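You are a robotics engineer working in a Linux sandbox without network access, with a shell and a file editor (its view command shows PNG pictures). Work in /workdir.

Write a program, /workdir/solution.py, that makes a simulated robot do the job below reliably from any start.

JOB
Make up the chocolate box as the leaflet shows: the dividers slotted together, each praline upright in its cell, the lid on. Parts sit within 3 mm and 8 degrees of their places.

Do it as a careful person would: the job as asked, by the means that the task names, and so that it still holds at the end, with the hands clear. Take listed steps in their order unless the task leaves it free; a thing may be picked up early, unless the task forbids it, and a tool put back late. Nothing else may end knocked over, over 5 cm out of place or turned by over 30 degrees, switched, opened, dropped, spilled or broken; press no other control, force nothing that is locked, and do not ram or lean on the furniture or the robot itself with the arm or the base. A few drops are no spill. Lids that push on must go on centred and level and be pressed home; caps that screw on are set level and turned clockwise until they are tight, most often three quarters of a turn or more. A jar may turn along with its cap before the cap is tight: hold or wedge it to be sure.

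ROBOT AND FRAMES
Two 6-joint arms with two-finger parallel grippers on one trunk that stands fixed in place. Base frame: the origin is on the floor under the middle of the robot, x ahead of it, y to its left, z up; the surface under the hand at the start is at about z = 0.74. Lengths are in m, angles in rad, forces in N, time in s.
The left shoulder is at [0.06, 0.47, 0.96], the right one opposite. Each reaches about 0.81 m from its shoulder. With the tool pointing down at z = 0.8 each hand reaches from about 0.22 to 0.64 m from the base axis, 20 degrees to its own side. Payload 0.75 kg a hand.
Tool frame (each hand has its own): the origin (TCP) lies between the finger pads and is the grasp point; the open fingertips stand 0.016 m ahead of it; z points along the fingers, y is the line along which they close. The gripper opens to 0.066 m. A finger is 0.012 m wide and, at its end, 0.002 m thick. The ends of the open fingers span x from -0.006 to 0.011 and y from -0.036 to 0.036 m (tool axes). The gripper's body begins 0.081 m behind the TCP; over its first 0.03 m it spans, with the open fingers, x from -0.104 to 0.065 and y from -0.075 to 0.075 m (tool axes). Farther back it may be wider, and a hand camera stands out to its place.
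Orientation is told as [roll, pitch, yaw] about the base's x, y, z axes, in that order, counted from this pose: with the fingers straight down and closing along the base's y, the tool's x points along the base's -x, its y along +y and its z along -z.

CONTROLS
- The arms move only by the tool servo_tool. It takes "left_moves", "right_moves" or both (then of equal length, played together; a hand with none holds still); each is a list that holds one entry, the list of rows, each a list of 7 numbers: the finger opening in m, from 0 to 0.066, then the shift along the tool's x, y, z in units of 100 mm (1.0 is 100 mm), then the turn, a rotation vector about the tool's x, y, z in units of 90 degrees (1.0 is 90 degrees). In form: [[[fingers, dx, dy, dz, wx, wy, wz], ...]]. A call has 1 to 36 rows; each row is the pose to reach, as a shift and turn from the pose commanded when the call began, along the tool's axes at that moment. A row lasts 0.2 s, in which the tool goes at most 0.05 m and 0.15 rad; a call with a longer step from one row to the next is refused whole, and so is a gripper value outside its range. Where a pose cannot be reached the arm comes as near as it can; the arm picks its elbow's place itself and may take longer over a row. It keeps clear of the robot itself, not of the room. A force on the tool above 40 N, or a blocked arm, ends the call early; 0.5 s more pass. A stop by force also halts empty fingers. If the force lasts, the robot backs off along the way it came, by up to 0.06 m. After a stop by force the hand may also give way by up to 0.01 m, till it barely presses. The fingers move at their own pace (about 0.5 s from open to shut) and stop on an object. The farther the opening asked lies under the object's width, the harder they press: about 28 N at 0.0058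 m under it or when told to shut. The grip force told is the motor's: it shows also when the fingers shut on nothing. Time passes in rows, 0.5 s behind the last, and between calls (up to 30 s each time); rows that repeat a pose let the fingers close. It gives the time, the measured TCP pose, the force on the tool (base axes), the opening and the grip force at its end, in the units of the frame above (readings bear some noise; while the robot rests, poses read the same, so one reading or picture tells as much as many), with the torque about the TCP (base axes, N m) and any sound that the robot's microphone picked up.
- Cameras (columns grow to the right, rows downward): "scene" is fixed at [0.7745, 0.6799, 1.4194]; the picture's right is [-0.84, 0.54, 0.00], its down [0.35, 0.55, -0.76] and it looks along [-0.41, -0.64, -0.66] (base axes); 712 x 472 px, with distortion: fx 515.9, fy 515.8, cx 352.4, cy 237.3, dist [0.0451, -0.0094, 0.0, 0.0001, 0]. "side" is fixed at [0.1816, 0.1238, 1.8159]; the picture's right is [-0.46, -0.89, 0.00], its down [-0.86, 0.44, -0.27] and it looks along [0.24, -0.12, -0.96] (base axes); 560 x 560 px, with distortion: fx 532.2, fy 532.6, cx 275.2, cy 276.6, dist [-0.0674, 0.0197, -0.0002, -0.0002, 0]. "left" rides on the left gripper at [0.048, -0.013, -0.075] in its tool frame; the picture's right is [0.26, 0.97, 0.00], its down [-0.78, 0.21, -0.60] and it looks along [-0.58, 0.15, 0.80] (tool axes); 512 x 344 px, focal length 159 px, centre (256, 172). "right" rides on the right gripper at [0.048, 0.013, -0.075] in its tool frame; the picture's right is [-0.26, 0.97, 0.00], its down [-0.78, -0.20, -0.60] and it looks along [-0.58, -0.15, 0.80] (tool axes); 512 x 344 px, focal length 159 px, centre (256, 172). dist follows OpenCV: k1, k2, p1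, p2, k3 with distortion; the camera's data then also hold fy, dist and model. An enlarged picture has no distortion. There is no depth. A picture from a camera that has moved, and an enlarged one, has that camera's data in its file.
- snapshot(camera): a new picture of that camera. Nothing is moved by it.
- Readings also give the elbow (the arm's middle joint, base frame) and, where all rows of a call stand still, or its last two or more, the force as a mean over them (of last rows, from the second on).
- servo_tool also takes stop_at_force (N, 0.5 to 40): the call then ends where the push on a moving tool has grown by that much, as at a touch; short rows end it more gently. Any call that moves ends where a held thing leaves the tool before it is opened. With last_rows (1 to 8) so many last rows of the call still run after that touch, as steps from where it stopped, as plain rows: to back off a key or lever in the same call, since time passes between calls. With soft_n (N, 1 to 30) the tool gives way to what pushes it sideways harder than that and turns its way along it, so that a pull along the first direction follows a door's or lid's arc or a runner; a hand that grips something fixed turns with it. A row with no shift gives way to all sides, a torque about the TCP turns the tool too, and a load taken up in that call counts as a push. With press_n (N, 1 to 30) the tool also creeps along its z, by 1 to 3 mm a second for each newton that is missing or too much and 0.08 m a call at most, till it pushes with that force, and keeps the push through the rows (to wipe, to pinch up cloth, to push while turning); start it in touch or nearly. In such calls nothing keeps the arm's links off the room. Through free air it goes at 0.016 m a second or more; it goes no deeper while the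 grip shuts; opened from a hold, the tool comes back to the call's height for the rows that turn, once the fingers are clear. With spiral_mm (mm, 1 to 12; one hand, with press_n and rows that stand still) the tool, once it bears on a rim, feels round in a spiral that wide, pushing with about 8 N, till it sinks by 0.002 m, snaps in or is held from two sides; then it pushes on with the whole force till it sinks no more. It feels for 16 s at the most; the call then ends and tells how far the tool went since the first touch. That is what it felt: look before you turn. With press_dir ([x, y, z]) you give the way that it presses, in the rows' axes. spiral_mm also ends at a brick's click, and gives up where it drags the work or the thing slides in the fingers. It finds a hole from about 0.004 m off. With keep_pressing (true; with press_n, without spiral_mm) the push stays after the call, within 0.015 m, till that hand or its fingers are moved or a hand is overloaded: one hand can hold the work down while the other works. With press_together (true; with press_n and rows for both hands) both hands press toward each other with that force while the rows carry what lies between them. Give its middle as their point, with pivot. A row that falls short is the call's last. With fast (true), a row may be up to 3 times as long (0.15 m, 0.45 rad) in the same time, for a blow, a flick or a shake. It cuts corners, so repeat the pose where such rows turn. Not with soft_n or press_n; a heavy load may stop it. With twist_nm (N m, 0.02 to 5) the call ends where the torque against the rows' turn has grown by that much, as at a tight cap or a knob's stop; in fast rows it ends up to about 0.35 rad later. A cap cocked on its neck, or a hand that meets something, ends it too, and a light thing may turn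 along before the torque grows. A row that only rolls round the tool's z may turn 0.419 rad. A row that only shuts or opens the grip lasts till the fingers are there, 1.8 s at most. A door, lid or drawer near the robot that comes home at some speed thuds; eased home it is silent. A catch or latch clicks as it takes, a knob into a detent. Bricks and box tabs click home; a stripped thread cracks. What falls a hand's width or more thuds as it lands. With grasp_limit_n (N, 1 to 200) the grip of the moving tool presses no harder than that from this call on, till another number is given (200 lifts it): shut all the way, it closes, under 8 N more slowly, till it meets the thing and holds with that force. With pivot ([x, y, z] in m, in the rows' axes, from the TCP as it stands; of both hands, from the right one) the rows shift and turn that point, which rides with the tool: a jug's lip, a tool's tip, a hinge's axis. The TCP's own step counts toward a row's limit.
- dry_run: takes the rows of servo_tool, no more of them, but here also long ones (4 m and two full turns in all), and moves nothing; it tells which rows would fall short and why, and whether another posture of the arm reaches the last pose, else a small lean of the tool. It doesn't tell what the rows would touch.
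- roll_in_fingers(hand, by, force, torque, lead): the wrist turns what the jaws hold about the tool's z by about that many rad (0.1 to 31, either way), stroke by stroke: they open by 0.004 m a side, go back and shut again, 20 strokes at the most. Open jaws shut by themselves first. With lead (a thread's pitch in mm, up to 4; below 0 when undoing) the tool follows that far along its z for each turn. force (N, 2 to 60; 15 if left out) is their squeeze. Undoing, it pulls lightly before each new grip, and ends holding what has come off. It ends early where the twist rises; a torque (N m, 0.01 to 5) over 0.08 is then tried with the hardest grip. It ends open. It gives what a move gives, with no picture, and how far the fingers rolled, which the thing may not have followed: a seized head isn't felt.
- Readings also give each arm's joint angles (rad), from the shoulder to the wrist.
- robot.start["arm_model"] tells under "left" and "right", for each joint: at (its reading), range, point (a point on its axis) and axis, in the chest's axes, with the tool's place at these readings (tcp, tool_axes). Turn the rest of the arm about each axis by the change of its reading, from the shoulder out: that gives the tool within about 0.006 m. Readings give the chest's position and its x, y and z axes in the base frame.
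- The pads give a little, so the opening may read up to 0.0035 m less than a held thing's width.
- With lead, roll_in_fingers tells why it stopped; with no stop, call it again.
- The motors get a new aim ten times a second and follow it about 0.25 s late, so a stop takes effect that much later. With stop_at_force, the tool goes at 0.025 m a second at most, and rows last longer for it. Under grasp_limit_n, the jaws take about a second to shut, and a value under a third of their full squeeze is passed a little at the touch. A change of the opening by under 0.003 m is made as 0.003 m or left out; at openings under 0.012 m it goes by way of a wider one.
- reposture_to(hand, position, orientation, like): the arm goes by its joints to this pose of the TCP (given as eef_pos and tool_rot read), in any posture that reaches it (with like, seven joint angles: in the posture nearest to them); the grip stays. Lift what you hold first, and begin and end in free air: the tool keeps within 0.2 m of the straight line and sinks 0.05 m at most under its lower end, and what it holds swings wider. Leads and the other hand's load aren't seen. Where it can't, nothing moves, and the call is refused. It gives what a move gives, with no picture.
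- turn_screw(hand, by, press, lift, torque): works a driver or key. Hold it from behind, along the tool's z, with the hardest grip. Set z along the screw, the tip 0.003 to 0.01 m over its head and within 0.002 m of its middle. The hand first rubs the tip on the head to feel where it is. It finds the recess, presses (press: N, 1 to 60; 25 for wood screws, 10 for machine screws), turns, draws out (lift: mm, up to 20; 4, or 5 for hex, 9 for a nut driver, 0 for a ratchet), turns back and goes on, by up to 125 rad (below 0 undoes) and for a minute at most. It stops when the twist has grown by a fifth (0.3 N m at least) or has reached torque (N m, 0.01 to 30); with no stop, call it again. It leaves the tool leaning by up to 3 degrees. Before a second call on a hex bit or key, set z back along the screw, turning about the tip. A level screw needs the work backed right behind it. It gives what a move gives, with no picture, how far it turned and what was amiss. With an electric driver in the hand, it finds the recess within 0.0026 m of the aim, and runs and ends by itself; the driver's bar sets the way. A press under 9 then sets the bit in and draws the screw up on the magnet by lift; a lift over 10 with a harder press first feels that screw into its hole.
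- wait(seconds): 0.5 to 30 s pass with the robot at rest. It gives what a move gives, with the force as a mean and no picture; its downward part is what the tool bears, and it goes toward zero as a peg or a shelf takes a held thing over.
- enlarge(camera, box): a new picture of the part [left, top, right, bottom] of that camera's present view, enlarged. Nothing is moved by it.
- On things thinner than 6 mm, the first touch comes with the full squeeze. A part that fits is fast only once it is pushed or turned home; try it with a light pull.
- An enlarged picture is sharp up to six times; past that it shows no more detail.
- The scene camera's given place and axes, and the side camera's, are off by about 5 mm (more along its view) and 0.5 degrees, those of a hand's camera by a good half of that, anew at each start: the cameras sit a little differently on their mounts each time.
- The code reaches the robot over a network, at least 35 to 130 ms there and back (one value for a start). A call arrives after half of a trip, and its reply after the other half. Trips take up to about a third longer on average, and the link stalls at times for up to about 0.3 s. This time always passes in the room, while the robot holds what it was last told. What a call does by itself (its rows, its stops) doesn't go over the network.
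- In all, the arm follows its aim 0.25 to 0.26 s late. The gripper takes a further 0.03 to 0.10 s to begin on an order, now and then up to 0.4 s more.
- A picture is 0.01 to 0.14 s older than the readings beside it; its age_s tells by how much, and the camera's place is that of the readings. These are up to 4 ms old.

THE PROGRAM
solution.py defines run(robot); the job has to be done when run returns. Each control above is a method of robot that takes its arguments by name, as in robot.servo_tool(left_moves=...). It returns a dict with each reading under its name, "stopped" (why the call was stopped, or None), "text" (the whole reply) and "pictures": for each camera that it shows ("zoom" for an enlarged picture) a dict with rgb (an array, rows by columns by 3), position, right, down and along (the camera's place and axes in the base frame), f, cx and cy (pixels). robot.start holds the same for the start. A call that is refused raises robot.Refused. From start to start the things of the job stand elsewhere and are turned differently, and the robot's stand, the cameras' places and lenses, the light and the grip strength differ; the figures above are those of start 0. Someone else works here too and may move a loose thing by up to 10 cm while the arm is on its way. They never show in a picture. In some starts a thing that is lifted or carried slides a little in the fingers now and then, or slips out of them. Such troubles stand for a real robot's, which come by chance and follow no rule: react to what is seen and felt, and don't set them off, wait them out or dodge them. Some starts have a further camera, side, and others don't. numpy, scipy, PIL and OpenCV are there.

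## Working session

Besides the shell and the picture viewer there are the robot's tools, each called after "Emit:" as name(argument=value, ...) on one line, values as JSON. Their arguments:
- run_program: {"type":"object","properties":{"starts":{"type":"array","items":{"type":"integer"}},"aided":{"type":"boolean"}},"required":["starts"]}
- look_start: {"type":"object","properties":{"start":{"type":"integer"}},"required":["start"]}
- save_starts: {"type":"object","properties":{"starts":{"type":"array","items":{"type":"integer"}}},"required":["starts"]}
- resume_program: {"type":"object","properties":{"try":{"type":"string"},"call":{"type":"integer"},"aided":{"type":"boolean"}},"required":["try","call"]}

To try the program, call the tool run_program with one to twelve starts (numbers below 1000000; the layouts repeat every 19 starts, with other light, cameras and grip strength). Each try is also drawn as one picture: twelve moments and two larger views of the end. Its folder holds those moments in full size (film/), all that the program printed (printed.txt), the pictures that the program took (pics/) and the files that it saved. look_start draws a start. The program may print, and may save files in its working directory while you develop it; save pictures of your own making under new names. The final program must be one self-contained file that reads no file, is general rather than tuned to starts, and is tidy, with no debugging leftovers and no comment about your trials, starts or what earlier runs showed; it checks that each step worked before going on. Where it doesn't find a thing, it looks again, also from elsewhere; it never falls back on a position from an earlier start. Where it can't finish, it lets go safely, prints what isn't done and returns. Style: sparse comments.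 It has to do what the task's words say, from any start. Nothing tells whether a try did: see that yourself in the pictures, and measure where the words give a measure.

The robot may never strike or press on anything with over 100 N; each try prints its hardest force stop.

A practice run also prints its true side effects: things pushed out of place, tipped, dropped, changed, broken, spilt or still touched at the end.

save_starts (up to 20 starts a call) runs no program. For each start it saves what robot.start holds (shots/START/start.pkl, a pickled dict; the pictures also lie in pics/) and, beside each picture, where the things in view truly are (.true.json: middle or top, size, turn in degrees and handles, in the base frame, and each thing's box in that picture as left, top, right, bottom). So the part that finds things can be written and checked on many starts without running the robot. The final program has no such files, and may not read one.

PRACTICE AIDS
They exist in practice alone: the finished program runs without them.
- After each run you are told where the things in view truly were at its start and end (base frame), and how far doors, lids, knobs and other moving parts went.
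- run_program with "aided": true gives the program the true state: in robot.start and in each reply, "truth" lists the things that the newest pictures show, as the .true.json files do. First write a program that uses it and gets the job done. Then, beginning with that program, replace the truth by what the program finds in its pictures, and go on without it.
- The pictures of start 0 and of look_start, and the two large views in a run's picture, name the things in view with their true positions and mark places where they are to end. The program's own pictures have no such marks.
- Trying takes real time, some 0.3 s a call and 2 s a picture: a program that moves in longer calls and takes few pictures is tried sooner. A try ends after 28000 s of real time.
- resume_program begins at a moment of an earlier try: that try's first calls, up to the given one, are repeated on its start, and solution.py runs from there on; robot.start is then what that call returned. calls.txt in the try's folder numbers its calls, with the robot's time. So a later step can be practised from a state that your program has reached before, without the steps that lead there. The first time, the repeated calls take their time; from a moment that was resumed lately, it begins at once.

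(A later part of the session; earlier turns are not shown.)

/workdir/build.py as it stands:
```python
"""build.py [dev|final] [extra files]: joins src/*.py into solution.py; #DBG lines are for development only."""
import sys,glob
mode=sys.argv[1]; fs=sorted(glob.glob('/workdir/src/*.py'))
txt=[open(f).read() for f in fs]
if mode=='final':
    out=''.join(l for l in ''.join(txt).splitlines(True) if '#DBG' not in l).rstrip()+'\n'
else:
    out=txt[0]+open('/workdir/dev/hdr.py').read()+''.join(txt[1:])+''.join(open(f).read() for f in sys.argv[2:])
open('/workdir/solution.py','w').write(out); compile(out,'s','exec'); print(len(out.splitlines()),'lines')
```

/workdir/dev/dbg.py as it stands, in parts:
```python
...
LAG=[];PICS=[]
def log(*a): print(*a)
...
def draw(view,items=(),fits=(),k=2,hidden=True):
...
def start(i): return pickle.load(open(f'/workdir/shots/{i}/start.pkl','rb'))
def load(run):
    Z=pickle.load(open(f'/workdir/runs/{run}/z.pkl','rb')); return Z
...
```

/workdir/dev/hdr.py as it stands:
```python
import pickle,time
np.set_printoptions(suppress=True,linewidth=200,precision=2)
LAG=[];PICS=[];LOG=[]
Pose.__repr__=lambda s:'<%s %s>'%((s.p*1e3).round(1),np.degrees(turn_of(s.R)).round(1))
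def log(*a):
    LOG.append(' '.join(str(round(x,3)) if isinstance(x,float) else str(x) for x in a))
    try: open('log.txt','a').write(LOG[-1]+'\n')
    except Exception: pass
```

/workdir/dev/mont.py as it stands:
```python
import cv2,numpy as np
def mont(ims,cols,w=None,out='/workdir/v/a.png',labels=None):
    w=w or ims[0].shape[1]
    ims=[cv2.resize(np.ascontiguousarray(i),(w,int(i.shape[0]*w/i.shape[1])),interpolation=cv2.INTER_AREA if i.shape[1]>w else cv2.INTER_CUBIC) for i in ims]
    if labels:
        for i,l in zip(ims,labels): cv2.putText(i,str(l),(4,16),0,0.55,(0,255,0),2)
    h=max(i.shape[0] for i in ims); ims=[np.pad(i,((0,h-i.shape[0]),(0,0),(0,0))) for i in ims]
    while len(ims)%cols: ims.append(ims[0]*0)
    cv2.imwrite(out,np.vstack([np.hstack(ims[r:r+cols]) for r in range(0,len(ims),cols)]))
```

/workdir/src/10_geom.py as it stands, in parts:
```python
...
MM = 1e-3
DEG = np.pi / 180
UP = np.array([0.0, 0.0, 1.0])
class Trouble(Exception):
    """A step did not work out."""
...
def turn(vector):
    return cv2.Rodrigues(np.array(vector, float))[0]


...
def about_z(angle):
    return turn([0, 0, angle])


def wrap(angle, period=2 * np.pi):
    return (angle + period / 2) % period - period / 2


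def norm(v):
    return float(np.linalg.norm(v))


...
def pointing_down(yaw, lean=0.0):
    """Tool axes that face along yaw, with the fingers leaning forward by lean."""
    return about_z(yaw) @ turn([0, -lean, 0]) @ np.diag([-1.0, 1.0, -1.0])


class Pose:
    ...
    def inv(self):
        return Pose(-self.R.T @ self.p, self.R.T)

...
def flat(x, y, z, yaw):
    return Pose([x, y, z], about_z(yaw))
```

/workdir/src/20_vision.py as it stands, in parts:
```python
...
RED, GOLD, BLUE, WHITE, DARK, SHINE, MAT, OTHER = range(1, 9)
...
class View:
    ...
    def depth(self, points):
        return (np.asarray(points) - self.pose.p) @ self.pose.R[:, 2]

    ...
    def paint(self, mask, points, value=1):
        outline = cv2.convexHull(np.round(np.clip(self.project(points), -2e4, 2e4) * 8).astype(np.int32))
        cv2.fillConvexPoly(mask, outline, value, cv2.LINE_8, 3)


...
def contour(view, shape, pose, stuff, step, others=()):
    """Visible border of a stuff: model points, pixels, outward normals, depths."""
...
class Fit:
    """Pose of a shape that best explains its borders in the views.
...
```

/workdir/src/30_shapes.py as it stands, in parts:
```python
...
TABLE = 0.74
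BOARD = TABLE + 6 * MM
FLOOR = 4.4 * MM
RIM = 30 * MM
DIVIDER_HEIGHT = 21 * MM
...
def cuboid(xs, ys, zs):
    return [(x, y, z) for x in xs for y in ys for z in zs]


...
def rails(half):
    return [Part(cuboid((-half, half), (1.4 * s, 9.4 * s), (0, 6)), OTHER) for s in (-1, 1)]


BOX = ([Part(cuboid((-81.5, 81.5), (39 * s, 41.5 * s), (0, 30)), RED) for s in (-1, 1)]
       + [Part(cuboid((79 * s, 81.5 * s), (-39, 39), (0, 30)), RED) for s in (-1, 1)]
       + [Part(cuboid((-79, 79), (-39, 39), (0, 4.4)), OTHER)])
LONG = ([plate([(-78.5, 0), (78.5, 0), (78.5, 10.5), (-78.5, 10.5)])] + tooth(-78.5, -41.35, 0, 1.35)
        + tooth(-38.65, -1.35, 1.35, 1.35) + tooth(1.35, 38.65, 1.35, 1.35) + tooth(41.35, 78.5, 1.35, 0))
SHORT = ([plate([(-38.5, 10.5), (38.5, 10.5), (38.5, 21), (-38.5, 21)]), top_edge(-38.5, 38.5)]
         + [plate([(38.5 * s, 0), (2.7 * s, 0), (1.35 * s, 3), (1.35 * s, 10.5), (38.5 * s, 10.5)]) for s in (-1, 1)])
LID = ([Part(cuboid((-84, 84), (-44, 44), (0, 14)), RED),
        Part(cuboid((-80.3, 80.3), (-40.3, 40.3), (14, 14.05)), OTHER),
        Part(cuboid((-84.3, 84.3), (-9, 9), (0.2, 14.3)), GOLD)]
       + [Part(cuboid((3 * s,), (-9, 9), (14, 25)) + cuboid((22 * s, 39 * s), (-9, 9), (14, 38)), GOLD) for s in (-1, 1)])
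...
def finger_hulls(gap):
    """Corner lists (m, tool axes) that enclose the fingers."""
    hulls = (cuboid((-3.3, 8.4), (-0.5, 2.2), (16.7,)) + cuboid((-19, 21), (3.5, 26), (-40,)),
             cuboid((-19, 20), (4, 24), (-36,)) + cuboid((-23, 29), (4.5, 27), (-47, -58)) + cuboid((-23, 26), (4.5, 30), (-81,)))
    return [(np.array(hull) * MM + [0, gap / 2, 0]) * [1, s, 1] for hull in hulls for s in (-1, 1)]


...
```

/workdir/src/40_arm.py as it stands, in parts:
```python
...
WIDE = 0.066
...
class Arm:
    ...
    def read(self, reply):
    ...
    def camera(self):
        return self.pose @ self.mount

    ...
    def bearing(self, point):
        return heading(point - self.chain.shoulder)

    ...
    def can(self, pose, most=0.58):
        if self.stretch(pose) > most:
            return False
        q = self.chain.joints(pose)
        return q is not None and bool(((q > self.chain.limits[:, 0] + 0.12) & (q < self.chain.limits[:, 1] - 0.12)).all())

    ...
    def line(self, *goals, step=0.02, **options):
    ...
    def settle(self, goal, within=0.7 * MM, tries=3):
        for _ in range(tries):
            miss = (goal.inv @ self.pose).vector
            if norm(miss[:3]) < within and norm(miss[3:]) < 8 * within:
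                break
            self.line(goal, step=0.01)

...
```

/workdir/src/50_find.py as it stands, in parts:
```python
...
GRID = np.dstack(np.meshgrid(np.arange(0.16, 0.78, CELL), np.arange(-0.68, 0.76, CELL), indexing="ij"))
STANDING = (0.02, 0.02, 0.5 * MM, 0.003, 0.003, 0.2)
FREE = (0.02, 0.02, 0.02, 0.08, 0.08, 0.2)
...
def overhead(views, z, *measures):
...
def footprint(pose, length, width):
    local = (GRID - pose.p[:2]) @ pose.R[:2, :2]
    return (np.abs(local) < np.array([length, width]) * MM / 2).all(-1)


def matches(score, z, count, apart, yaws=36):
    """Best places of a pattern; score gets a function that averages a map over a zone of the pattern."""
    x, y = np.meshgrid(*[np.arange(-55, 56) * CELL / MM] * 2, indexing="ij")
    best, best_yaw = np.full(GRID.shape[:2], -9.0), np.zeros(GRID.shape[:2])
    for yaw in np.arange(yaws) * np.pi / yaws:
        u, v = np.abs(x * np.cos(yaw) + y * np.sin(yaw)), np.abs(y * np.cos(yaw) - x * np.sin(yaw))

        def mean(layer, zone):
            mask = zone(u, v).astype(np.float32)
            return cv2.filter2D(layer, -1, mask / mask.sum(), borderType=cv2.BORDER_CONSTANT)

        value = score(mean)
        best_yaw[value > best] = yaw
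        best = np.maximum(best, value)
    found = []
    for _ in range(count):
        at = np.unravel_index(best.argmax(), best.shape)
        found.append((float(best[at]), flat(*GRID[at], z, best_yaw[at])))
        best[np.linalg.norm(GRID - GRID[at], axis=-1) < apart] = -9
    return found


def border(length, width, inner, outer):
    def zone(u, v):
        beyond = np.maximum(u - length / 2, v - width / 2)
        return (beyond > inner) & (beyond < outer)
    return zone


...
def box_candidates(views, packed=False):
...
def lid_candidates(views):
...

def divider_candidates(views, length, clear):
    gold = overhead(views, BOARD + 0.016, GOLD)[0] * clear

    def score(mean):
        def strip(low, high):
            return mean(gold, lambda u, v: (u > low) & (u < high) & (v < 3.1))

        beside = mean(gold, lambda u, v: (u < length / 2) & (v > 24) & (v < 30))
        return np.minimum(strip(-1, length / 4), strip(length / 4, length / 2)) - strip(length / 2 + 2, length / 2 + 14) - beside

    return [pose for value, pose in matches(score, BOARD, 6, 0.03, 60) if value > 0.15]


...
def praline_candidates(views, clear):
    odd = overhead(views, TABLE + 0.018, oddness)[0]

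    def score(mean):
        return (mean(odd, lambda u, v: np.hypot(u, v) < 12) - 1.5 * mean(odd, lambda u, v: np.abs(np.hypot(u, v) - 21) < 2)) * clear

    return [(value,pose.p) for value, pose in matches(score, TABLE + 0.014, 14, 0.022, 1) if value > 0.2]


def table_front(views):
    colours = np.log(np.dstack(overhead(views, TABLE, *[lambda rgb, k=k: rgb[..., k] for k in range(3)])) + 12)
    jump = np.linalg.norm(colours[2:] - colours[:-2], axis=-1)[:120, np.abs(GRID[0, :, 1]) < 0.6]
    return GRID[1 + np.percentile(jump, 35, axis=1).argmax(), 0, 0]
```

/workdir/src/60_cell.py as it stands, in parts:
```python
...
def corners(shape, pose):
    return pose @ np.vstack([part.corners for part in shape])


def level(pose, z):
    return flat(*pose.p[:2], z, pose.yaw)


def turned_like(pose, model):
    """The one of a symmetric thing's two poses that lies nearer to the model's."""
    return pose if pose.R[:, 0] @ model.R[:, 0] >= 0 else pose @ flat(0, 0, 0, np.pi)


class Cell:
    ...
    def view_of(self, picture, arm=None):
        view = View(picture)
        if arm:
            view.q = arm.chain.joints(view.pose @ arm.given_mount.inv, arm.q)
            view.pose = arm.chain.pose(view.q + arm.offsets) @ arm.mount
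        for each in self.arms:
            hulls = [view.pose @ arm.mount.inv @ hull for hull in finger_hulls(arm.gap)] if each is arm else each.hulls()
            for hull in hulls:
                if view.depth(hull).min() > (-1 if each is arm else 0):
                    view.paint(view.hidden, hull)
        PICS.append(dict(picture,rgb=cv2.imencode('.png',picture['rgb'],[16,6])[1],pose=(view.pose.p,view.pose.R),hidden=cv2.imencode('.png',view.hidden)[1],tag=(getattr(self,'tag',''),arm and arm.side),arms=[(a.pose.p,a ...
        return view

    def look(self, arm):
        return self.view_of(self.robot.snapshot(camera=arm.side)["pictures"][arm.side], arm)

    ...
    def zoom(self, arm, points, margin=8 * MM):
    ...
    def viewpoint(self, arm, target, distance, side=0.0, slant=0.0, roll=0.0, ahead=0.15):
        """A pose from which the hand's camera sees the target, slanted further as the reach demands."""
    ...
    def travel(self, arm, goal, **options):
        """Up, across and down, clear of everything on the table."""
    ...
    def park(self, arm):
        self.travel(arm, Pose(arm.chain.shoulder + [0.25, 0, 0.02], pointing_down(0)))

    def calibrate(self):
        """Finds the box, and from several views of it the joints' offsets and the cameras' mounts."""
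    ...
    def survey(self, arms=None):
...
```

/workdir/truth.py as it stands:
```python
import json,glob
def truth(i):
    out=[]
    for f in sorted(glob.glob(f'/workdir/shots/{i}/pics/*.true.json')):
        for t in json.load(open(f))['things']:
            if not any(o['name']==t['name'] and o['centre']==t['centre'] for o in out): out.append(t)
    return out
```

View /workdir/v/a.png

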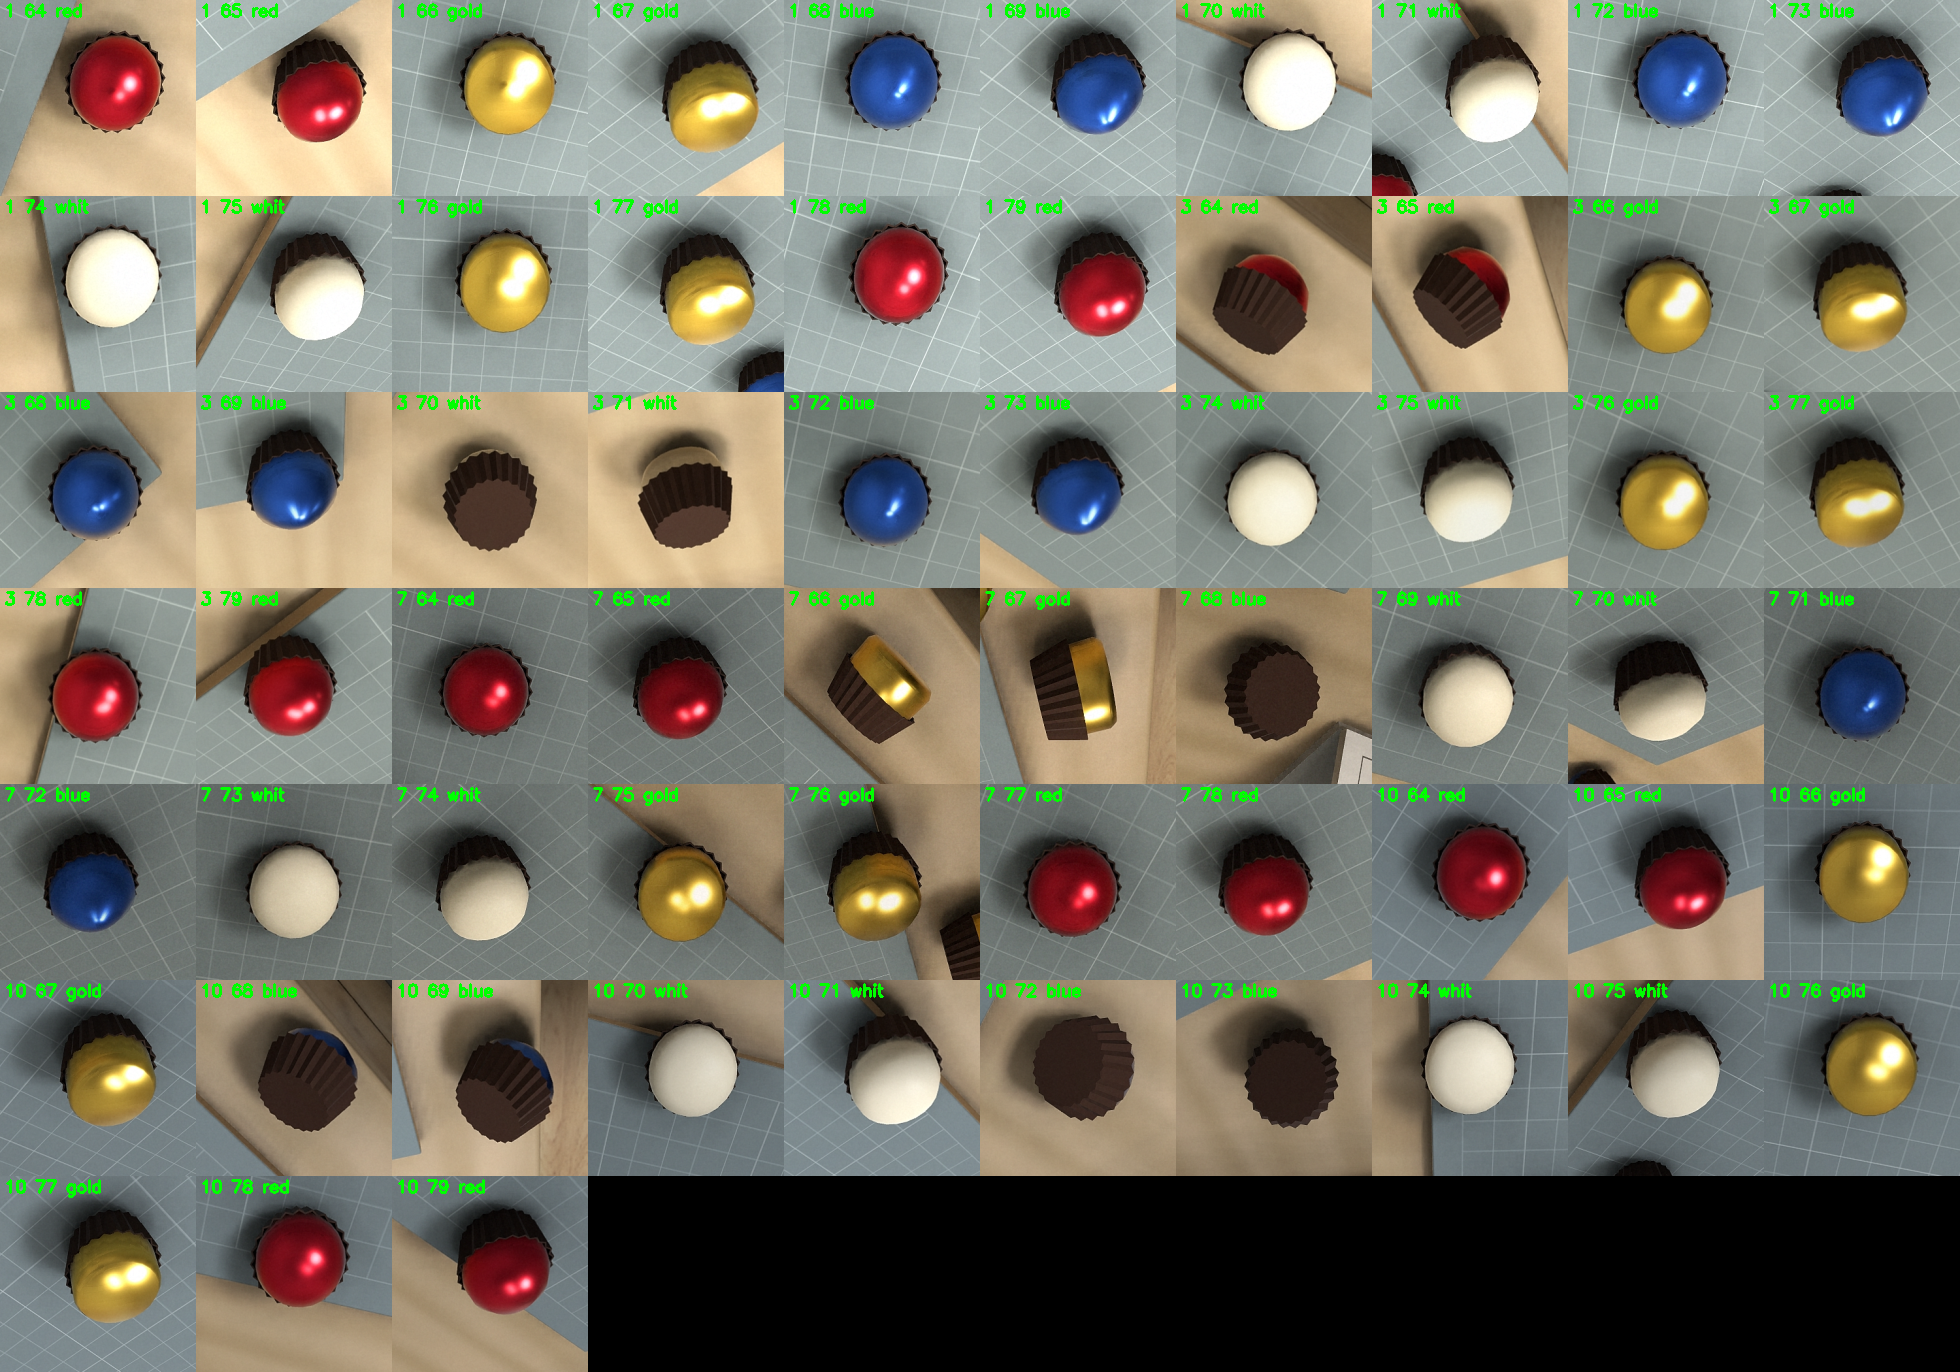

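```bash
cd /workdir/dev && cat > v1.py <<'E'
from dbg import *
IM=[]
SL,SR=np.array([.06,.47]),np.array([.06,-.47])
for i in range(19):
    T=truth(i); P=lambda t:flat(*t['centre'][:2],0,t['yaw']*DEG)
    hard=np.zeros(GRID.shape[:2],bool); soft=hard.copy()
    for t in T:
        if 'board' in t['name'] or 'lid' in t['name']: hard|=footprint(P(t),t['size'][0]*1e3,t['size'][1]*1e3)
        if 'praline' in t['name']: soft|=np.linalg.norm(GRID-t['centre'][:2],axis=-1)<.014
    hard|=GRID[...,0]<0.25
    best=None
    x,y=np.meshgrid(*[np.arange(-55,56)*2.]*2,indexing='ij')
    for yaw in np.arange(0,180,7.5)*DEG:
        m=((np.abs(x*np.cos(yaw)+y*np.sin(yaw))<81.5+8)&(np.abs(y*np.cos(yaw)-x*np.sin(yaw))<41.5+8)).astype(np.float32)
        h=cv2.filter2D(hard.astype(np.float32),-1,m)>.5; s=cv2.filter2D(soft.astype(np.float32),-1,m)>.5
        R=about_z(yaw)[:2,:2]
        l=np.max([np.linalg.norm(GRID+R@[a,0]-SL,axis=-1) for a in(-.04,.04)],0)
        r=np.max([np.linalg.norm(GRID+R@[a,b]-SR,axis=-1) for a in(-.06,.06) for b in (-.02,.02)],0)
        dy=np.abs(wrap(yaw-np.arctan2(*(GRID-SL).transpose(2,0,1)[::-1]),np.pi))
        cost=h*100+s*1+(np.maximum(l-.53,0)/.03)**2+(np.maximum(r-.60,0)/.06)**2+(dy/.8)**2
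        at=np.unravel_index(cost.argmin(),cost.shape)
        if best is None or cost[at]<best[0]: best=(cost[at],flat(*GRID[at],0,yaw),l[at],r[at],dy[at],s[at])
    B=P([t for t in T if t['name']=='chocolate box'][0])
    print(i,'cost %.2f'%best[0],best[1],'l %.3f r %.3f dy %.0f pr %d'%(best[2],best[3],best[4]/DEG,best[5]),'from',B)
    im=np.dstack([hard*120+soft*135,footprint(best[1],163,83)*200,footprint(B,163,83)*200]).astype(np.uint8)[::-1,::-1][60:,130:-130]
    IM.append(im)
mont(IM,5,w=380,labels=range(19))
E
python3 v1.py
```

```text
0 cost 0.49 <[310.  36.   0.] [ 0.   0.  97.5]> l 0.538 r 0.626 dy 22 pr 0 from <[457.  15.   0.] [  -0.   -0. -112.]>
1 cost 0.49 <[310.  36.   0.] [ 0.   0.  97.5]> l 0.538 r 0.626 dy 22 pr 0 from <[522.  37.   0.] [ 0.  0. 97.]>
2 cost 0.49 <[310.  36.   0.] [ 0.   0.  97.5]> l 0.538 r 0.626 dy 22 pr 0 from <[465.  44.   0.] [ -0.  -0. -91.]>
3 cost 0.52 <[310.  42.   0.] [ 0.   0.  97.5]> l 0.533 r 0.631 dy 23 pr 0 from <[515. 121.   0.] [  0.   0. 157.]>
4 cost 1.11 <[360.  86.   0.] [  0.   0. 150.]> l 0.525 r 0.656 dy 22 pr 0 from <[498. 150.   0.] [  0.   0. 138.]>
5 cost 0.49 <[310.  36.   0.] [ 0.   0.  97.5]> l 0.538 r 0.626 dy 22 pr 0 from <[491.  96.   0.] [  0.   0. -26.]>
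6 cost 0.62 <[350.  60.   0.] [  0.    0.  142.5]> l 0.541 r 0.636 dy 17 pr 0 from <[502. 140.   0.] [  -0.   -0. -114.]>
7 cost 0.63 <[352.  62.   0.] [  0.   0. 150.]> l 0.538 r 0.631 dy 24 pr 0 from <[497. 159.   0.] [  -0.   -0. -170.]>
8 cost 0.62 <[350.  60.   0.] [  0.    0.  142.5]> l 0.541 r 0.636 dy 17 pr 0 from <[507.  97.   0.] [ -0.  -0. -91.]>
9 cost 0.49 <[310.  36.   0.] [ 0.   0.  97.5]> l 0.538 r 0.626 dy 22 pr 0 from <[505.  96.   0.] [  0.   0. 133.]>
10 cost 0.49 <[310.  36.   0.] [ 0.   0.  97.5]> l 0.538 r 0.626 dy 22 pr 0 from <[496.  33.   0.] [  0.   0. 158.]>
11 cost 1.03 <[352.  86.   0.] [  0.   0. 150.]> l 0.520 r 0.653 dy 23 pr 0 from <[428. 139.   0.] [  -0.   -0. -126.]>
12 cost 0.76 <[352.  74.   0.] [  0.   0. 150.]> l 0.529 r 0.642 dy 24 pr 0 from <[456. 142.   0.] [  0.   0. 141.]>
13 cost 0.72 <[352.  72.   0.] [  0.   0. 150.]> l 0.530 r 0.640 dy 24 pr 0 from <[482. 147.   0.] [ 0.  0. 25.]>
14 cost 0.89 <[298.  12.   0.] [ 0.  0. 90.]> l 0.552 r 0.600 dy 27 pr 0 from <[506.   0.   0.] [  0.   0. 168.]>
15 cost 1.35 <[350.  94.   0.] [  0.    0.  142.5]> l 0.514 r 0.667 dy 15 pr 0 from <[475. 146.   0.] [  0.   0. -54.]>
16 cost 0.49 <[310.  36.   0.] [ 0.   0.  97.5]> l 0.538 r 0.626 dy 22 pr 0 from <[522.  86.   0.] [  0.   0. 147.]>
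17 cost 0.49 <[310.  36.   0.] [ 0.   0.  97.5]> l 0.538 r 0.626 dy 22 pr 0 from <[468.  45.   0.] [  0.   0. -76.]>
18 cost 1.00 <[354.  84.   0.] [  0.   0. 150.]> l 0.522 r 0.652 dy 23 pr 0 from <[489. 162.   0.] [ 0.  0. 78.]>
```

View /workdir/v/a.png

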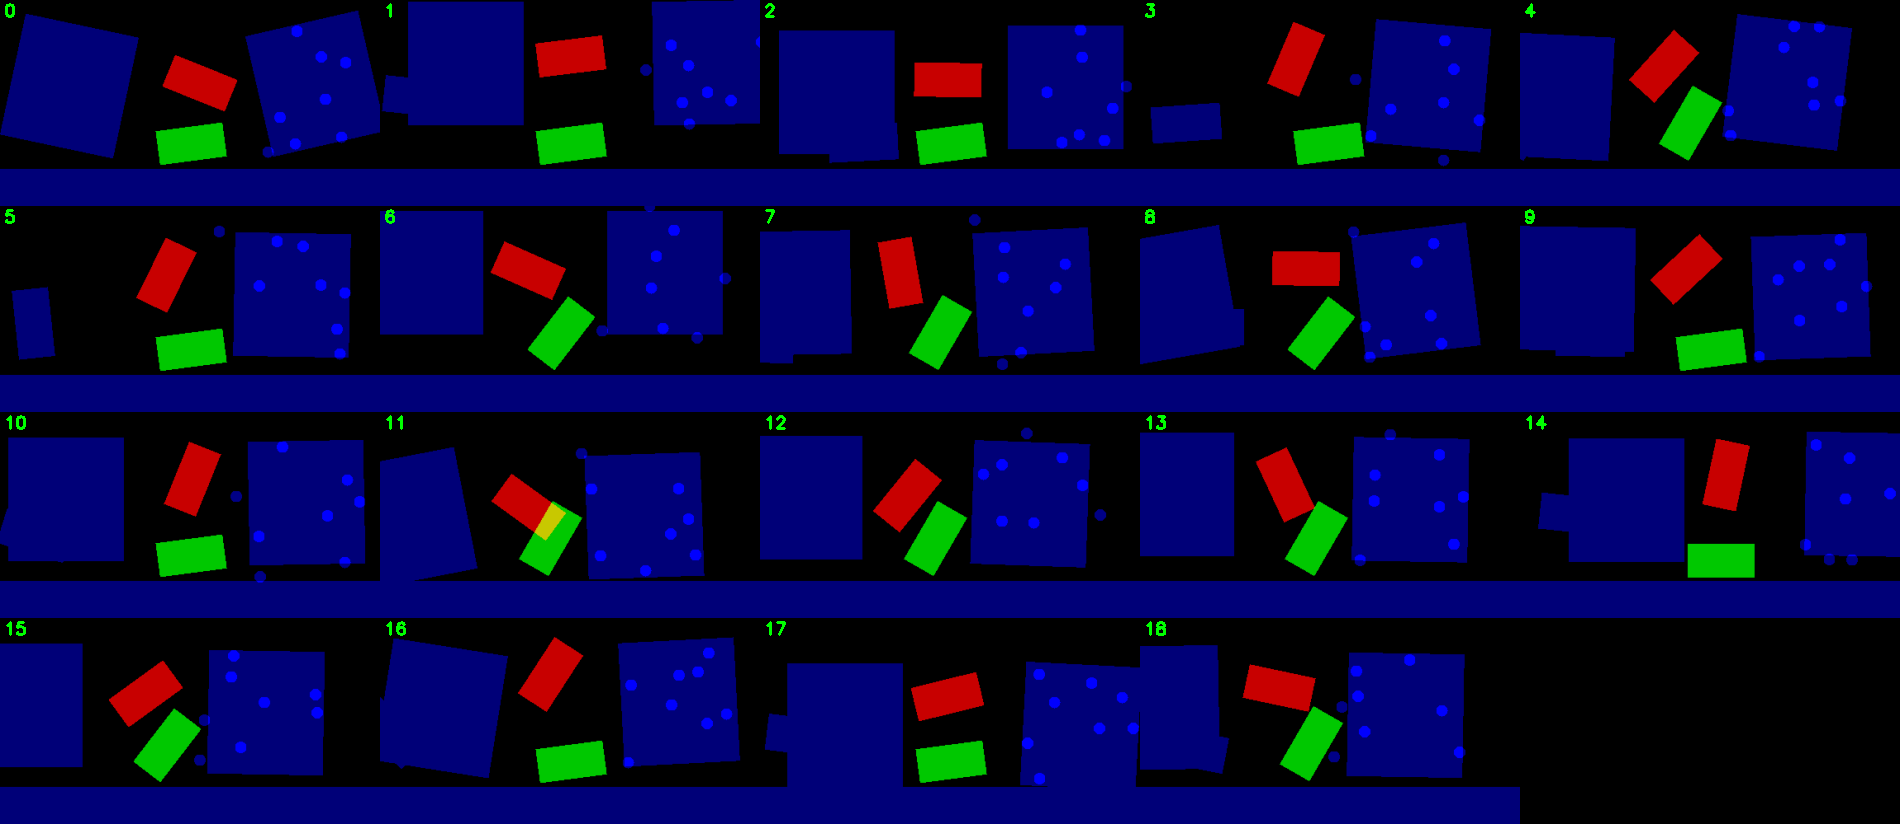

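```bash
cd /workdir && python3 - <<'E'
import re
def sub(f,a,b):
    s=open(f).read(); assert s.count(a)==1,(f,a,s.count(a)); open(f,'w').write(s.replace(a,b))
f='src/50_find.py'
sub(f,"def matches(score, z, count, apart, yaws=36):","def matches(score, z, count, apart, yaws=np.arange(0, 180, 5) * DEG):")
sub(f,"for yaw in np.arange(yaws) * np.pi / yaws:","for yaw in yaws:")
sub(f,"def divider_candidates(views, length, clear):","def divider_candidates(views, length, clear, yaws):")
sub(f,"""strip(length / 2 + 2, length / 2 + 14) - beside

    return [pose for value, pose in matches(score, BOARD, 6, 0.03, 60) if value > 0.15]""",
"""strip(length / 2 + 2, length / 2 + 14) - beside

    return [pose for value, pose in matches(score, BOARD, 8, 0.03, yaws) if value > 0.05]""")
sub(f,"[(value,pose.p) for value, pose in matches(score, TABLE + 0.014, 14, 0.022, 1) if value > 0.2]","[pose.p for value, pose in matches(score, TABLE + 0.014, 14, 0.022, [0]) if value > 0.3]")
f='src/60_cell.py'
sub(f,"""        for each in self.arms:
            hulls = [view.pose @ arm.mount.inv @ hull for hull in finger_hulls(arm.gap)] if each is arm else each.hulls()
            for hull in hulls:
                if view.depth(hull).min() > (-1 if each is arm else 0):
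                    view.paint(view.hidden, hull)
""","""        self.mask(view, arm)
""")
sub(f,"""    def look(self, arm):""","""    def mask(self, view, arm):
        view.hidden[:] = 0
        for each in self.arms:
            hulls = [view.pose @ arm.mount.inv @ hull for hull in finger_hulls(arm.gap)] if each is arm else each.hulls()
            for hull in hulls:
                if view.depth(hull).min() > (-1 if each is arm else 0):
                    view.paint(view.hidden, hull)

    def look(self, arm):""")
E
cat > src/70_job.py <<'E'
# ---------------------------------------------------------------- the job

TIP = 16 * MM
IN_HAND = (3 * MM, 0.5 * MM, 3 * MM, 3 * DEG, 3 * DEG, 0.5 * DEG)
LONG_PLACE = flat(0, 0, FLOOR, 0)
SHORT_PLACES = [flat(x * MM, 0, FLOOR, np.pi / 2) for x in (0, 40, -40)]


def pinch(x, y, z, yaw, lean=0.0):
    """Tool pose with the fingertips at this point."""
    return Pose([x, y, z], pointing_down(yaw, lean)) @ Pose([0, 0, -TIP])


def apart(a, b):
    """Distance and angle between two poses of a thing whose ends are alike."""
    change = (b.inv @ turned_like(a, b)).vector
    return norm(change[:3]), norm(change[3:])


def both_ways(pose):
    return [pose, pose @ flat(0, 0, 0, np.pi)]


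class Job(Cell):
    def __init__(self, robot):
        super().__init__(robot)
        self.lid, self.long, self.shorts, self.sweets = None, None, [], []
        self.packed = []

    # ------------------------------------------------------------ finding

    def searches(self, arm, near):
        """Sets of pictures of a growing area."""
        views = []
        for side, slant in ((0, 0), (0.6, 0.3), (-0.6, 0.3)):
            pose = self.viewpoint(arm, near, 0.3, side, slant)
            if pose:
                self.travel(arm, pose)
                views.append(self.look(arm))
                yield views
        for each in self.arms:
            self.park(each)
        yield self.survey()

    def close_up(self, arm, shape, guess, stuffs, sigma, reach=(6, 3, 1.5, 1), others=()):
        view = self.zoom(arm, corners(shape, guess))
        fit = Fit([view], shape, guess, stuffs, sigma, reach, others=others)
        log('close',arm.side,view.n,fit.pose,round(fit.share,2),fit.count); keep(view,[(shape,fit.pose)],[fit])  #DBG
        return fit

    def clear_ground(self, *spared):
        things = [(self.box, 163, 83), (self.lid, 168, 88), (self.long, 157, 20)] + [(short, 77, 20) for short in self.shorts]
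        clear = (GRID[..., 0] > self.front - 0.01) & (GRID[..., 0] < 0.72)
        for pose, length, width in things:
            if pose is not None and not any(pose is other for other in spared):
                clear &= ~footprint(pose, length + 20, width + 24)
        return clear

    def find_box(self, arm):
        for views in self.searches(arm, self.box.p):
            for guess in [self.box] + box_candidates(views, bool(self.packed)):
                fit = Fit(views, BOX, turned_like(guess, self.box), [RED], FREE, (8, 4, 2), 4 * MM, self.contents(guess))
                if fit.share > 0.55 and not (self.lid and norm(fit.pose.p - self.lid.p) < 0.06):
                    self.box = level(fit.pose, fit.pose.p[2])
                    pose = self.viewpoint(arm, self.box.p + UP * RIM / 2, 0.22)
                    self.travel(arm, pose or arm.pose)
                    fit = self.close_up(arm, BOX, self.box, [RED], FREE, others=self.contents(self.box))
                    if fit.share > 0.6:
                        self.box = fit.pose
                        return
        raise Trouble("the box is not found")

    def contents(self, box):
        return [(shape, box @ place) for shape, place in self.packed]

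    def lid_in(self, views):
        fits = [Fit(views, LID, guess, [RED], STANDING, (6, 3, 2), 4 * MM) for guess in lid_candidates(views)
                if norm(guess.p - self.box.p) > 0.06]
        return next((fit.pose for fit in fits if fit.share > 0.35), None)

    def dividers_in(self, views, shape, clear, yaws=np.arange(0, 180, 3) * DEG):
        length = np.ptp(corners(shape, Pose())[:, 0]) / MM
        fits = [Fit(views, shape, guess, [SHINE], STANDING, (6, 3, 2), 3 * MM) for guess in divider_candidates(views, length, clear, yaws)]
        log('dividers',[(f.pose,round(f.share,2)) for f in fits])  #DBG
        found = []
        for fit in fits:
            if fit.share > 0.3 and all(norm(fit.pose.p - other.p) > 0.03 for other in found):
                found.append(fit.pose)
        return found

    def take_stock(self):
        views = self.survey()
        own = [view for view in views if view.pose.p[1] > -0.05]
        self.front = table_front(views)
        mats = (overhead(views, BOARD, MAT)[0] > 0.5) & ~footprint(self.box, 185, 105)
        self.mats = cv2.morphologyEx(mats.astype(np.uint8), cv2.MORPH_OPEN, np.ones((7, 7))) > 0
        self.lid = self.lid_in(own)
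        self.long = next(iter(self.dividers_in(own, LONG, self.clear_ground())), None)
        if self.long:
            clear = self.clear_ground() & footprint(self.long, 500, 500)
            self.shorts = self.dividers_in(own, SHORT, clear, self.long.yaw + np.array([-3, 0, 3]) * DEG)[:3]
        self.sweets = praline_candidates(views, self.clear_ground())
        log('stock',self.front,self.lid,self.long,self.shorts,np.array(self.sweets)[:,:2].round(3).tolist())  #DBG

    # ------------------------------------------------------------ the box

    def standing_things(self):
        taken = ~self.clear_ground(self.box)
        for sweet in self.sweets[:9]:
            taken |= np.linalg.norm(GRID - sweet[:2], axis=-1) < 0.022
        return taken

    def work_spot(self):
        """A place on the bare table where both hands reach all of the box."""
        taken = (self.standing_things() | self.mats | (GRID[..., 0] < self.front + 4 * MM)).astype(np.float32)
        left, right = (arm.chain.shoulder[:2] for arm in self.arms)
        facing = np.arctan2(GRID[..., 1] - left[1], GRID[..., 0] - left[0])

        def score(mean):
            R = about_z(mean.yaw)[:2, :2]
            to_left = np.max([np.linalg.norm(GRID + R @ [x, 0] - left, axis=-1) for x in (-0.04, 0.04)], 0)
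            to_right = np.max([np.linalg.norm(GRID + R @ c - right, axis=-1) for c in np.array(cuboid((-0.06, 0.06), (-0.02, 0.02), (0,)))[:, :2]], 0)
            cost = (np.maximum(to_left - 0.53, 0) / 0.03) ** 2 + (np.maximum(to_right - 0.6, 0) / 0.06) ** 2 + (wrap(mean.yaw - facing, np.pi) / 0.8) ** 2
            return 8 - cost - 3000 * mean(taken, border(163, 83, -99, 4)) - 30 * mean(taken, border(163, 83, -99, 14))

        value, spot = matches(score, TABLE, 1, 0, np.arange(0, 180, 7.5) * DEG)[0]
        log('spot',spot,value)  #DBG
        if value < -8:
            raise Trouble("there is no room for the box")
        return spot

    def bring_box(self):
        arm, spot = self.left, self.work_spot()
        for _ in range(5):
            self.find_box(arm)
            distance, angle = apart(self.box, spot)
            if distance < 0.012 and angle < 6 * DEG:
                return
            self.carry_box(arm, spot)
        raise Trouble("the box could not be brought within reach")

    def carry_box(self, arm, spot):
        walls = [(x, y, 0) for x in (-55, -25, 0, 25, 55) for y in (-40.25, 40.25)] + [(x, 0, 90) for x in (-80.25, 80.25)]
        options = []
        for x, y, yaw in walls:
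            for lean in np.arange(0, 0.65, 0.1):
                for back in (0, 180):
                    grip = pinch(x * MM, y * MM, RIM - 14 * MM, (yaw + back) * DEG, lean)
                    for goal in both_ways(spot) + [flat(*spot.p + [0.06, 0, 0], self.box.yaw)]:
                        stretch = max(arm.stretch(self.box @ grip), arm.stretch(goal @ grip))
                        cost = (np.hypot(x, y) / 50) ** 2 + (lean / 0.3) ** 2 + (max(stretch - 0.53, 0) / 0.03) ** 2
                        cost += abs(wrap(goal.yaw - self.box.yaw)) + 50 * (apart(goal, spot)[0] > 0.01)
                        options += [(cost, grip, goal)] if stretch < 0.58 else []
        options.sort(key=lambda option: option[0])
        for _, grip, goal in options:
            spin = wrap(goal.yaw - self.box.yaw)
            way = [flat(*(self.box.p + (goal.p - self.box.p) * k), self.box.yaw + spin * k) for k in np.linspace(0, 1, 7)]
            if all(arm.can(pose @ grip + UP * 0.03, 0.59) for pose in way):
                break
        else:
            raise Trouble("the box is out of reach")
        taken = self.standing_things()
        lift = UP * (0.04 if any((footprint(pose, 175, 95) & taken).any() for pose in way) else 0.018)
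        log('carry',grip,goal,lift)  #DBG
        arm.opening = 0.03
        self.travel(arm, self.box @ grip + UP * 0.03)
        fit = self.close_up(arm, BOX, self.box, [RED], STANDING)
        if fit.share < 0.5:
            return
        arm.line(fit.pose @ grip + UP * 0.018, fit.pose @ grip)
        arm.settle(fit.pose @ grip, 1.5 * MM)
        arm.grip(0, grasp_limit_n=200)
        log('wall',arm.gap)  #DBG
        if 0.4 * MM < arm.gap < 4 * MM:
            arm.line(arm.pose + lift, *[pose @ grip + lift for pose in way[1:]])
            arm.line(goal @ grip + UP * MM, step=0.008)
            self.box = goal
        arm.grip(0.02)
        arm.line(arm.pose + UP * 0.035)
        arm.opening = WIDE

    # ------------------------------------------------------------ dividers

    def take_divider(self, shape, pose, along, depth):
        """Gives the divider's pose in the hand, or None where it isn't at pose."""
        arm = self.left
        grip = pinch(along, 0, DIVIDER_HEIGHT - depth, 0)

        def grasp(pose):
            tool = level(pose, pose.p[2]) @ grip
            lean = np.clip((arm.stretch(tool) - 0.58) / 0.2, 0, 0.07)
            R = turn(np.cross(tool.p - arm.chain.shoulder, UP) / arm.stretch(tool) * lean)
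            return Pose(tool @ [0, 0, TIP], R @ tool.R) @ Pose([0, 0, -TIP])

        ways = [way for way in both_ways(pose) if arm.can(grasp(way) + UP * 0.04, 0.6)]
        if not ways:
            raise Trouble("a divider is out of reach")
        pose = min(ways, key=lambda way: abs(wrap(way.yaw - arm.bearing(way.p))))
        holder = rails(47 if shape is LONG else 24)
        arm.opening = 0.03
        self.travel(arm, grasp(pose) + UP * 0.045)
        for height, sigma, reach in ((0.018, STANDING, (10, 5, 2, 1)), (0, (3 * MM, 3 * MM, 2 * MM, 0.02, 0.003, 0.03), (3, 1.5, 1))):
            fit = self.close_up(arm, shape + holder, pose, [SHINE, GOLD], sigma, reach)
            if fit.share < 0.35:
                return None
            pose = fit.pose
            arm.line(grasp(pose) + UP * height, step=0.01)
        arm.settle(grasp(pose))
        arm.grip(0, grasp_limit_n=200)
        held = arm.pose.inv @ pose
        log('pinched',arm.gap,held)  #DBG
        arm.line(arm.pose + UP * 0.012, step=0.006)
        if not 0.3 * MM < arm.gap < 3 * MM:
            arm.grip(0.02)
            return None
        middle = np.cross(held.R[:, 0], [0, 1, 0])
        R = np.array([np.cross([0, 1, 0], middle), [0, 1, 0], middle]).T * [1, 1, 1] if held.R[1, 1] > 0 else None
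        return Pose(held.p * [1, 0, 1], grip.inv.R) if True else R

    def station(self):
        """Sets the right hand's camera beside the box."""
        for side in (0, 0.3, -0.3):
            pose = self.viewpoint(self.right, self.box.p + UP * RIM, 0.33, side, 0.45, ahead=0.45)
            if pose:
                self.right.opening = WIDE
                return self.travel(self.right, pose)
        raise Trouble("there is no view of the box")

    def watch(self, things):
        """Both hands' views of the box and of things at it, in the left arm's frame."""
        views, poses = [], []
        points = np.vstack([corners(BOX, self.box)] + [corners(*thing) for thing in things])
        for arm in self.arms:
            view = self.zoom(arm, points)
            fit = Fit([view], BOX, self.box, [RED], FREE, (6, 3, 1.5, 1), others=self.contents(self.box) + things)
            log('  watch',arm.side,view.n,fit.pose,round(fit.share,2),fit.count); keep(view,[(BOX,fit.pose)],[fit])  #DBG
            if fit.share < 0.45:
                return None
            views.append(view)
            poses.append(fit.pose)
        self.box = poses[0]
        views[1].pose = poses[0] @ poses[1].inv @ views[1].pose
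        self.mask(views[1], self.right)
        return views

    def watch_divider(self, shape, held, sigma=IN_HAND):
        guess = self.left.pose @ held
        views = self.watch([(shape, guess)])
        if not views:
            return None
        fit = Fit(views, shape, guess, [SHINE, GOLD], sigma, (4, 2, 1), others=[(BOX, self.box)] + self.contents(self.box))
        log('  held',self.left.pose.inv@fit.pose,'in box',self.box.inv@fit.pose,round(fit.share,2),fit.count,self.left.force); [keep(v,[(shape,fit.pose)],[fit]) for v in views]  #DBG
        return self.left.pose.inv @ fit.pose if fit.share > 0.3 else None

    def fit_divider(self, shape, held, place, skew, stages):
        arm = self.left
        ways = [way for way in both_ways(place) if all(arm.can(self.box @ way @ flat(0, 0, 0.04, k * skew) @ held.inv) for k in (0, 1))]
        place = min(ways, key=lambda way: arm.stretch(self.box @ way @ held.inv) + 0.02 * (self.box @ way @ held.inv).R[:, 0] @ (self.box.p - self.right.camera.p))

        def tool(height, share):
            return self.box @ place @ flat(0, 0, height, share * skew) @ held.inv

        self.travel(arm, tool(RIM + 0.008, 1))
        for moves in stages:
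            held = self.watch_divider(shape, held)
            if held is None:
                raise Trouble("lost")
            for height, share in moves:
                arm.line(tool(height, share), step=0.004)
                arm.settle(tool(height, share), 0.5 * MM)
                log('   at',height,share,tool(height,share).inv@arm.pose,arm.force)  #DBG
        held = self.watch_divider(shape, held)
        arm.grip(0.012)
        held = self.watch_divider(shape, held)
        arm.line(arm.pose + UP * 0.03, step=0.01)
        self.watch_divider(shape, arm.pose.inv @ self.box @ place)
        self.packed.append((shape, place))

    def set_long(self):
        held = self.take_divider(LONG, self.long, -0.02, 0.01)
        self.long = None
        entry = RIM - FLOOR
        self.fit_divider(LONG, held, LONG_PLACE, 15 * DEG, [[(entry + 0.003, 1)], [(entry + 0.002, 1), (0.004, 1)], [(0.003, 0)], [(0.002, 0), (-0.0003, 0)]])

    def set_short(self, place):
        held = self.take_divider(SHORT, self.shorts.pop(), 0, 0.006)
        entry = RIM - FLOOR
        self.fit_divider(SHORT, held, place, 20 * DEG, [[(entry + 0.003, 1)], [(entry + 0.002, 1), (entry - 0.0035, 1), (entry - 0.0035, 0)], [(0.016, 0), (0.0075, 0)]])


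E
python3 - <<'E'
def sub(f,a,b):
    s=open(f).read(); assert s.count(a)==1,(f,a,s.count(a)); open(f,'w').write(s.replace(a,b))
sub('/workdir/src/50_find.py',"        value = score(mean)\n","        mean.yaw = yaw\n        value = score(mean)\n")
sub('/workdir/src/70_job.py',"""        middle = np.cross(held.R[:, 0], [0, 1, 0])
        R = np.array([np.cross([0, 1, 0], middle), [0, 1, 0], middle]).T * [1, 1, 1] if held.R[1, 1] > 0 else None
        return Pose(held.p * [1, 0, 1], grip.inv.R) if True else R
""","""        return Pose(held.p * [1, 0, 1], grip.inv.R)
""")
E
cat >> dev/hdr.py <<'E'
def keep(view,items=(),fits=()):
    PICS[view.n].setdefault('drawn',[]).append(dict(pose=(view.pose.p,view.pose.R),items=[([k for k,v in globals().items() if v is s or (isinstance(v,list) and len(v)>2 and len(s)>2 and v[0] is s[0] and k.isupper())][:1],p.p,p.R) for s,p in items],marks=[e for f in fits for v,P,e,n in getattr(f,'marks',[]) if v is view]))
def dump(c,**kw):
    pickle.dump(dict(pics=PICS,lag=LAG,log=LOG,cal=[(a.offsets,a.mount.p,a.mount.R) for a in c.arms],box=c.box and (c.box.p,c.box.R),**kw),open('z.pkl','wb'))
E
cat >> dev/dbg.py <<'E'

def keep(*a): pass
def shown(Z,n,k=1):
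    v=view(Z,n); im=draw(v,k=k,hidden=False); pt=lambda a:tuple(np.round(((a+.5)*k-.5)*16).astype(int))
    for d in Z['pics'][n].get('drawn',[]):
        v.pose=Pose(*d['pose'])
        for name,p,R in d['items']:
            if name:
                S=globals()[name[0]]
                for st in set(q.stuff for q in S):
                    for a in contour(v,S,Pose(p,R),st,0.002)[1]: cv2.circle(im,pt(a),10,(0,255,0),-1,cv2.LINE_AA,4)
        for e in d['marks']:
            for a in e: cv2.circle(im,pt(a),14,(255,0,0),-1,cv2.LINE_AA,4)
    return im
def show(run,ns,cols=4,w=None,k=1,raw=False):
    Z=load(run); mont([draw(view(Z,n),k=k,hidden=False) if raw else shown(Z,n,k) for n in ns],cols,w=w,labels=ns)
E
cat > dev/see.py <<'E'
from dbg import *
a=sys.argv; ns=[n for s in a[2].split(',') for n in (range(int(s.split('-')[0]),int(s.split('-')[1])+1) if '-' in s else [int(s)])]
show(a[1],ns,int(a[3]) if len(a)>3 else 4,int(a[4]) if len(a)>4 else 480,2 if len(a)>4 and int(a[4])>600 else 1,raw=len(a)>5)
E
cat > dev/x2.py <<'E'
def run(robot):
    import traceback
    c=Job(robot)
    try:
        c.tag='cal'; c.calibrate()
        c.tag='survey'; c.take_stock()
        c.tag='box'; c.bring_box(); c.park(c.left); c.station()
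        c.tag='long'; c.set_long()
        for p in SHORT_PLACES:
            c.tag='short'; log('SHORT'); c.set_short(p)
        c.park(c.left); c.park(c.right)
    except Exception: log(traceback.format_exc()); print(traceback.format_exc()[-300:])
    finally: dump(c)
E
python3 build.py dev dev/x2.py && cd dev && python3 - <<'E'
from dbg import *
for run in sorted(glob.glob('../runs/009_start*')):
    Z=load(run[8:]); vs=views(Z,'survey')
    class R: start=start(int(run.split('start')[1])%19)
    c=Job(R); c.box=Pose(*Z['box']); c.survey=lambda:vs
    import dbg; out=[]; dbg.log=lambda *a:out.append(a)
    t=time.time(); c.take_stock(); s=c.work_spot(); print(run,len(c.shorts),[[f[1] for f in o[1]] for o in out if o[0]=='dividers'],out[-1],round(time.time()-t,1))
E
```

```text
1139 lines
../runs/009_start19 3 [[0.53, 0.31, 0.35, 0.22, 0.31, 0.33, 0.41, 0.27], [0.59, 0.65, 0.67, 0.44, 0.32, 0.33, 0.34]] ('spot', <[308.  34. 740.] [ 0.  0. 90.]>, 7.365178768444802) 7.7
../runs/009_start21 3 [[0.64, 0.32, 0.27, 0.35, 0.22, 0.3, 0.29, 0.27], [0.57, 0.61, 0.74, 0.3, 0.32, 0.24, 0.21]] ('spot', <[302.  32. 740.] [ 0.  0. 90.]>, 7.454335286985814) 7.7
../runs/009_start23 3 [[0.22, 0.54, 0.18, 0.33, 0.41, 0.22, 0.46, 0.45], [0.61, 0.73, 0.69, 0.22, 0.21, 0.25, 0.17, 0.44]] ('spot', <[348.  84. 740.] [  0.   0. 150.]>, 6.852132680635099) 7.5
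../runs/009_start24 3 [[0.41, 0.28, 0.35, 0.18, 0.21, 0.49, 0.32, 0.3], [0.59, 0.69, 0.56, 0.5, 0.28, 0.42, 0.47, 0.2]] ('spot', <[302.  32. 740.] [ 0.  0. 90.]>, 7.4522800067272845) 7.8
../runs/009_start25 3 [[0.32, 0.19, 0.25, 0.2, 0.23, 0.22, 0.19, 0.26], [0.57, 0.52, 0.54, 0.28, 0.25, 0.26, 0.42, 0.25]] ('spot', <[342.  62. 740.] [  0.   0. 150.]>, 7.4784115893520955) 8.0
../runs/009_start27 3 [[0.52, 0.16, 0.23, 0.33, 0.36, 0.2, 0.22, 0.26], [0.46, 0.55, 0.73, 0.36, 0.18, 0.33, 0.36]] ('spot', <[360.  66. 740.] [  0.   0. 150.]>, 7.183794806748439) 7.7
../runs/009_start30 3 [[0.23, 0.18, 0.2, 0.39, 0.15, 0.26, 0.31, 0.33], [0.73, 0.34, 0.43, 0.26, 0.22, 0.21, 0.19, 0.18]] ('spot', <[310.  88. 740.] [  0.   0. 150.]>, 7.1305633026089215) 7.9
../runs/009_start31 3 [[0.58, 0.27, 0.22, 0.2, 0.37, 0.27, 0.29, 0.24], [0.53, 0.69, 0.65, 0.25, 0.41]] ('spot', <[348.  72. 740.] [  0.   0. 150.]>, 7.253092271466864) 7.5
```

```bash
cd /workdir/dev && python3 - <<'E'
from dbg import *
IM=[]
for st in (23,24,25,30):
    Z=load(f'009_start{st}'); vs=[v for v in views(Z,'survey') if v.pose.p[1]>-.05]
    a=overhead(vs,BOARD+.0205,MAT,GOLD,lambda r:np.log(r[...,1]+12),lambda r:np.log((r[...,0]+12)/(r[...,2]+12)))
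    for m in (1-a[0],a[1],(a[2]-4)/1.6,a[3]):
        IM.append(np.dstack([(np.clip(m[50:260,400:690],0,1)*255).astype(np.uint8)[::-1,::-1]]*3))
mont(IM,4,w=490)
E
```

```text
(no output)
```

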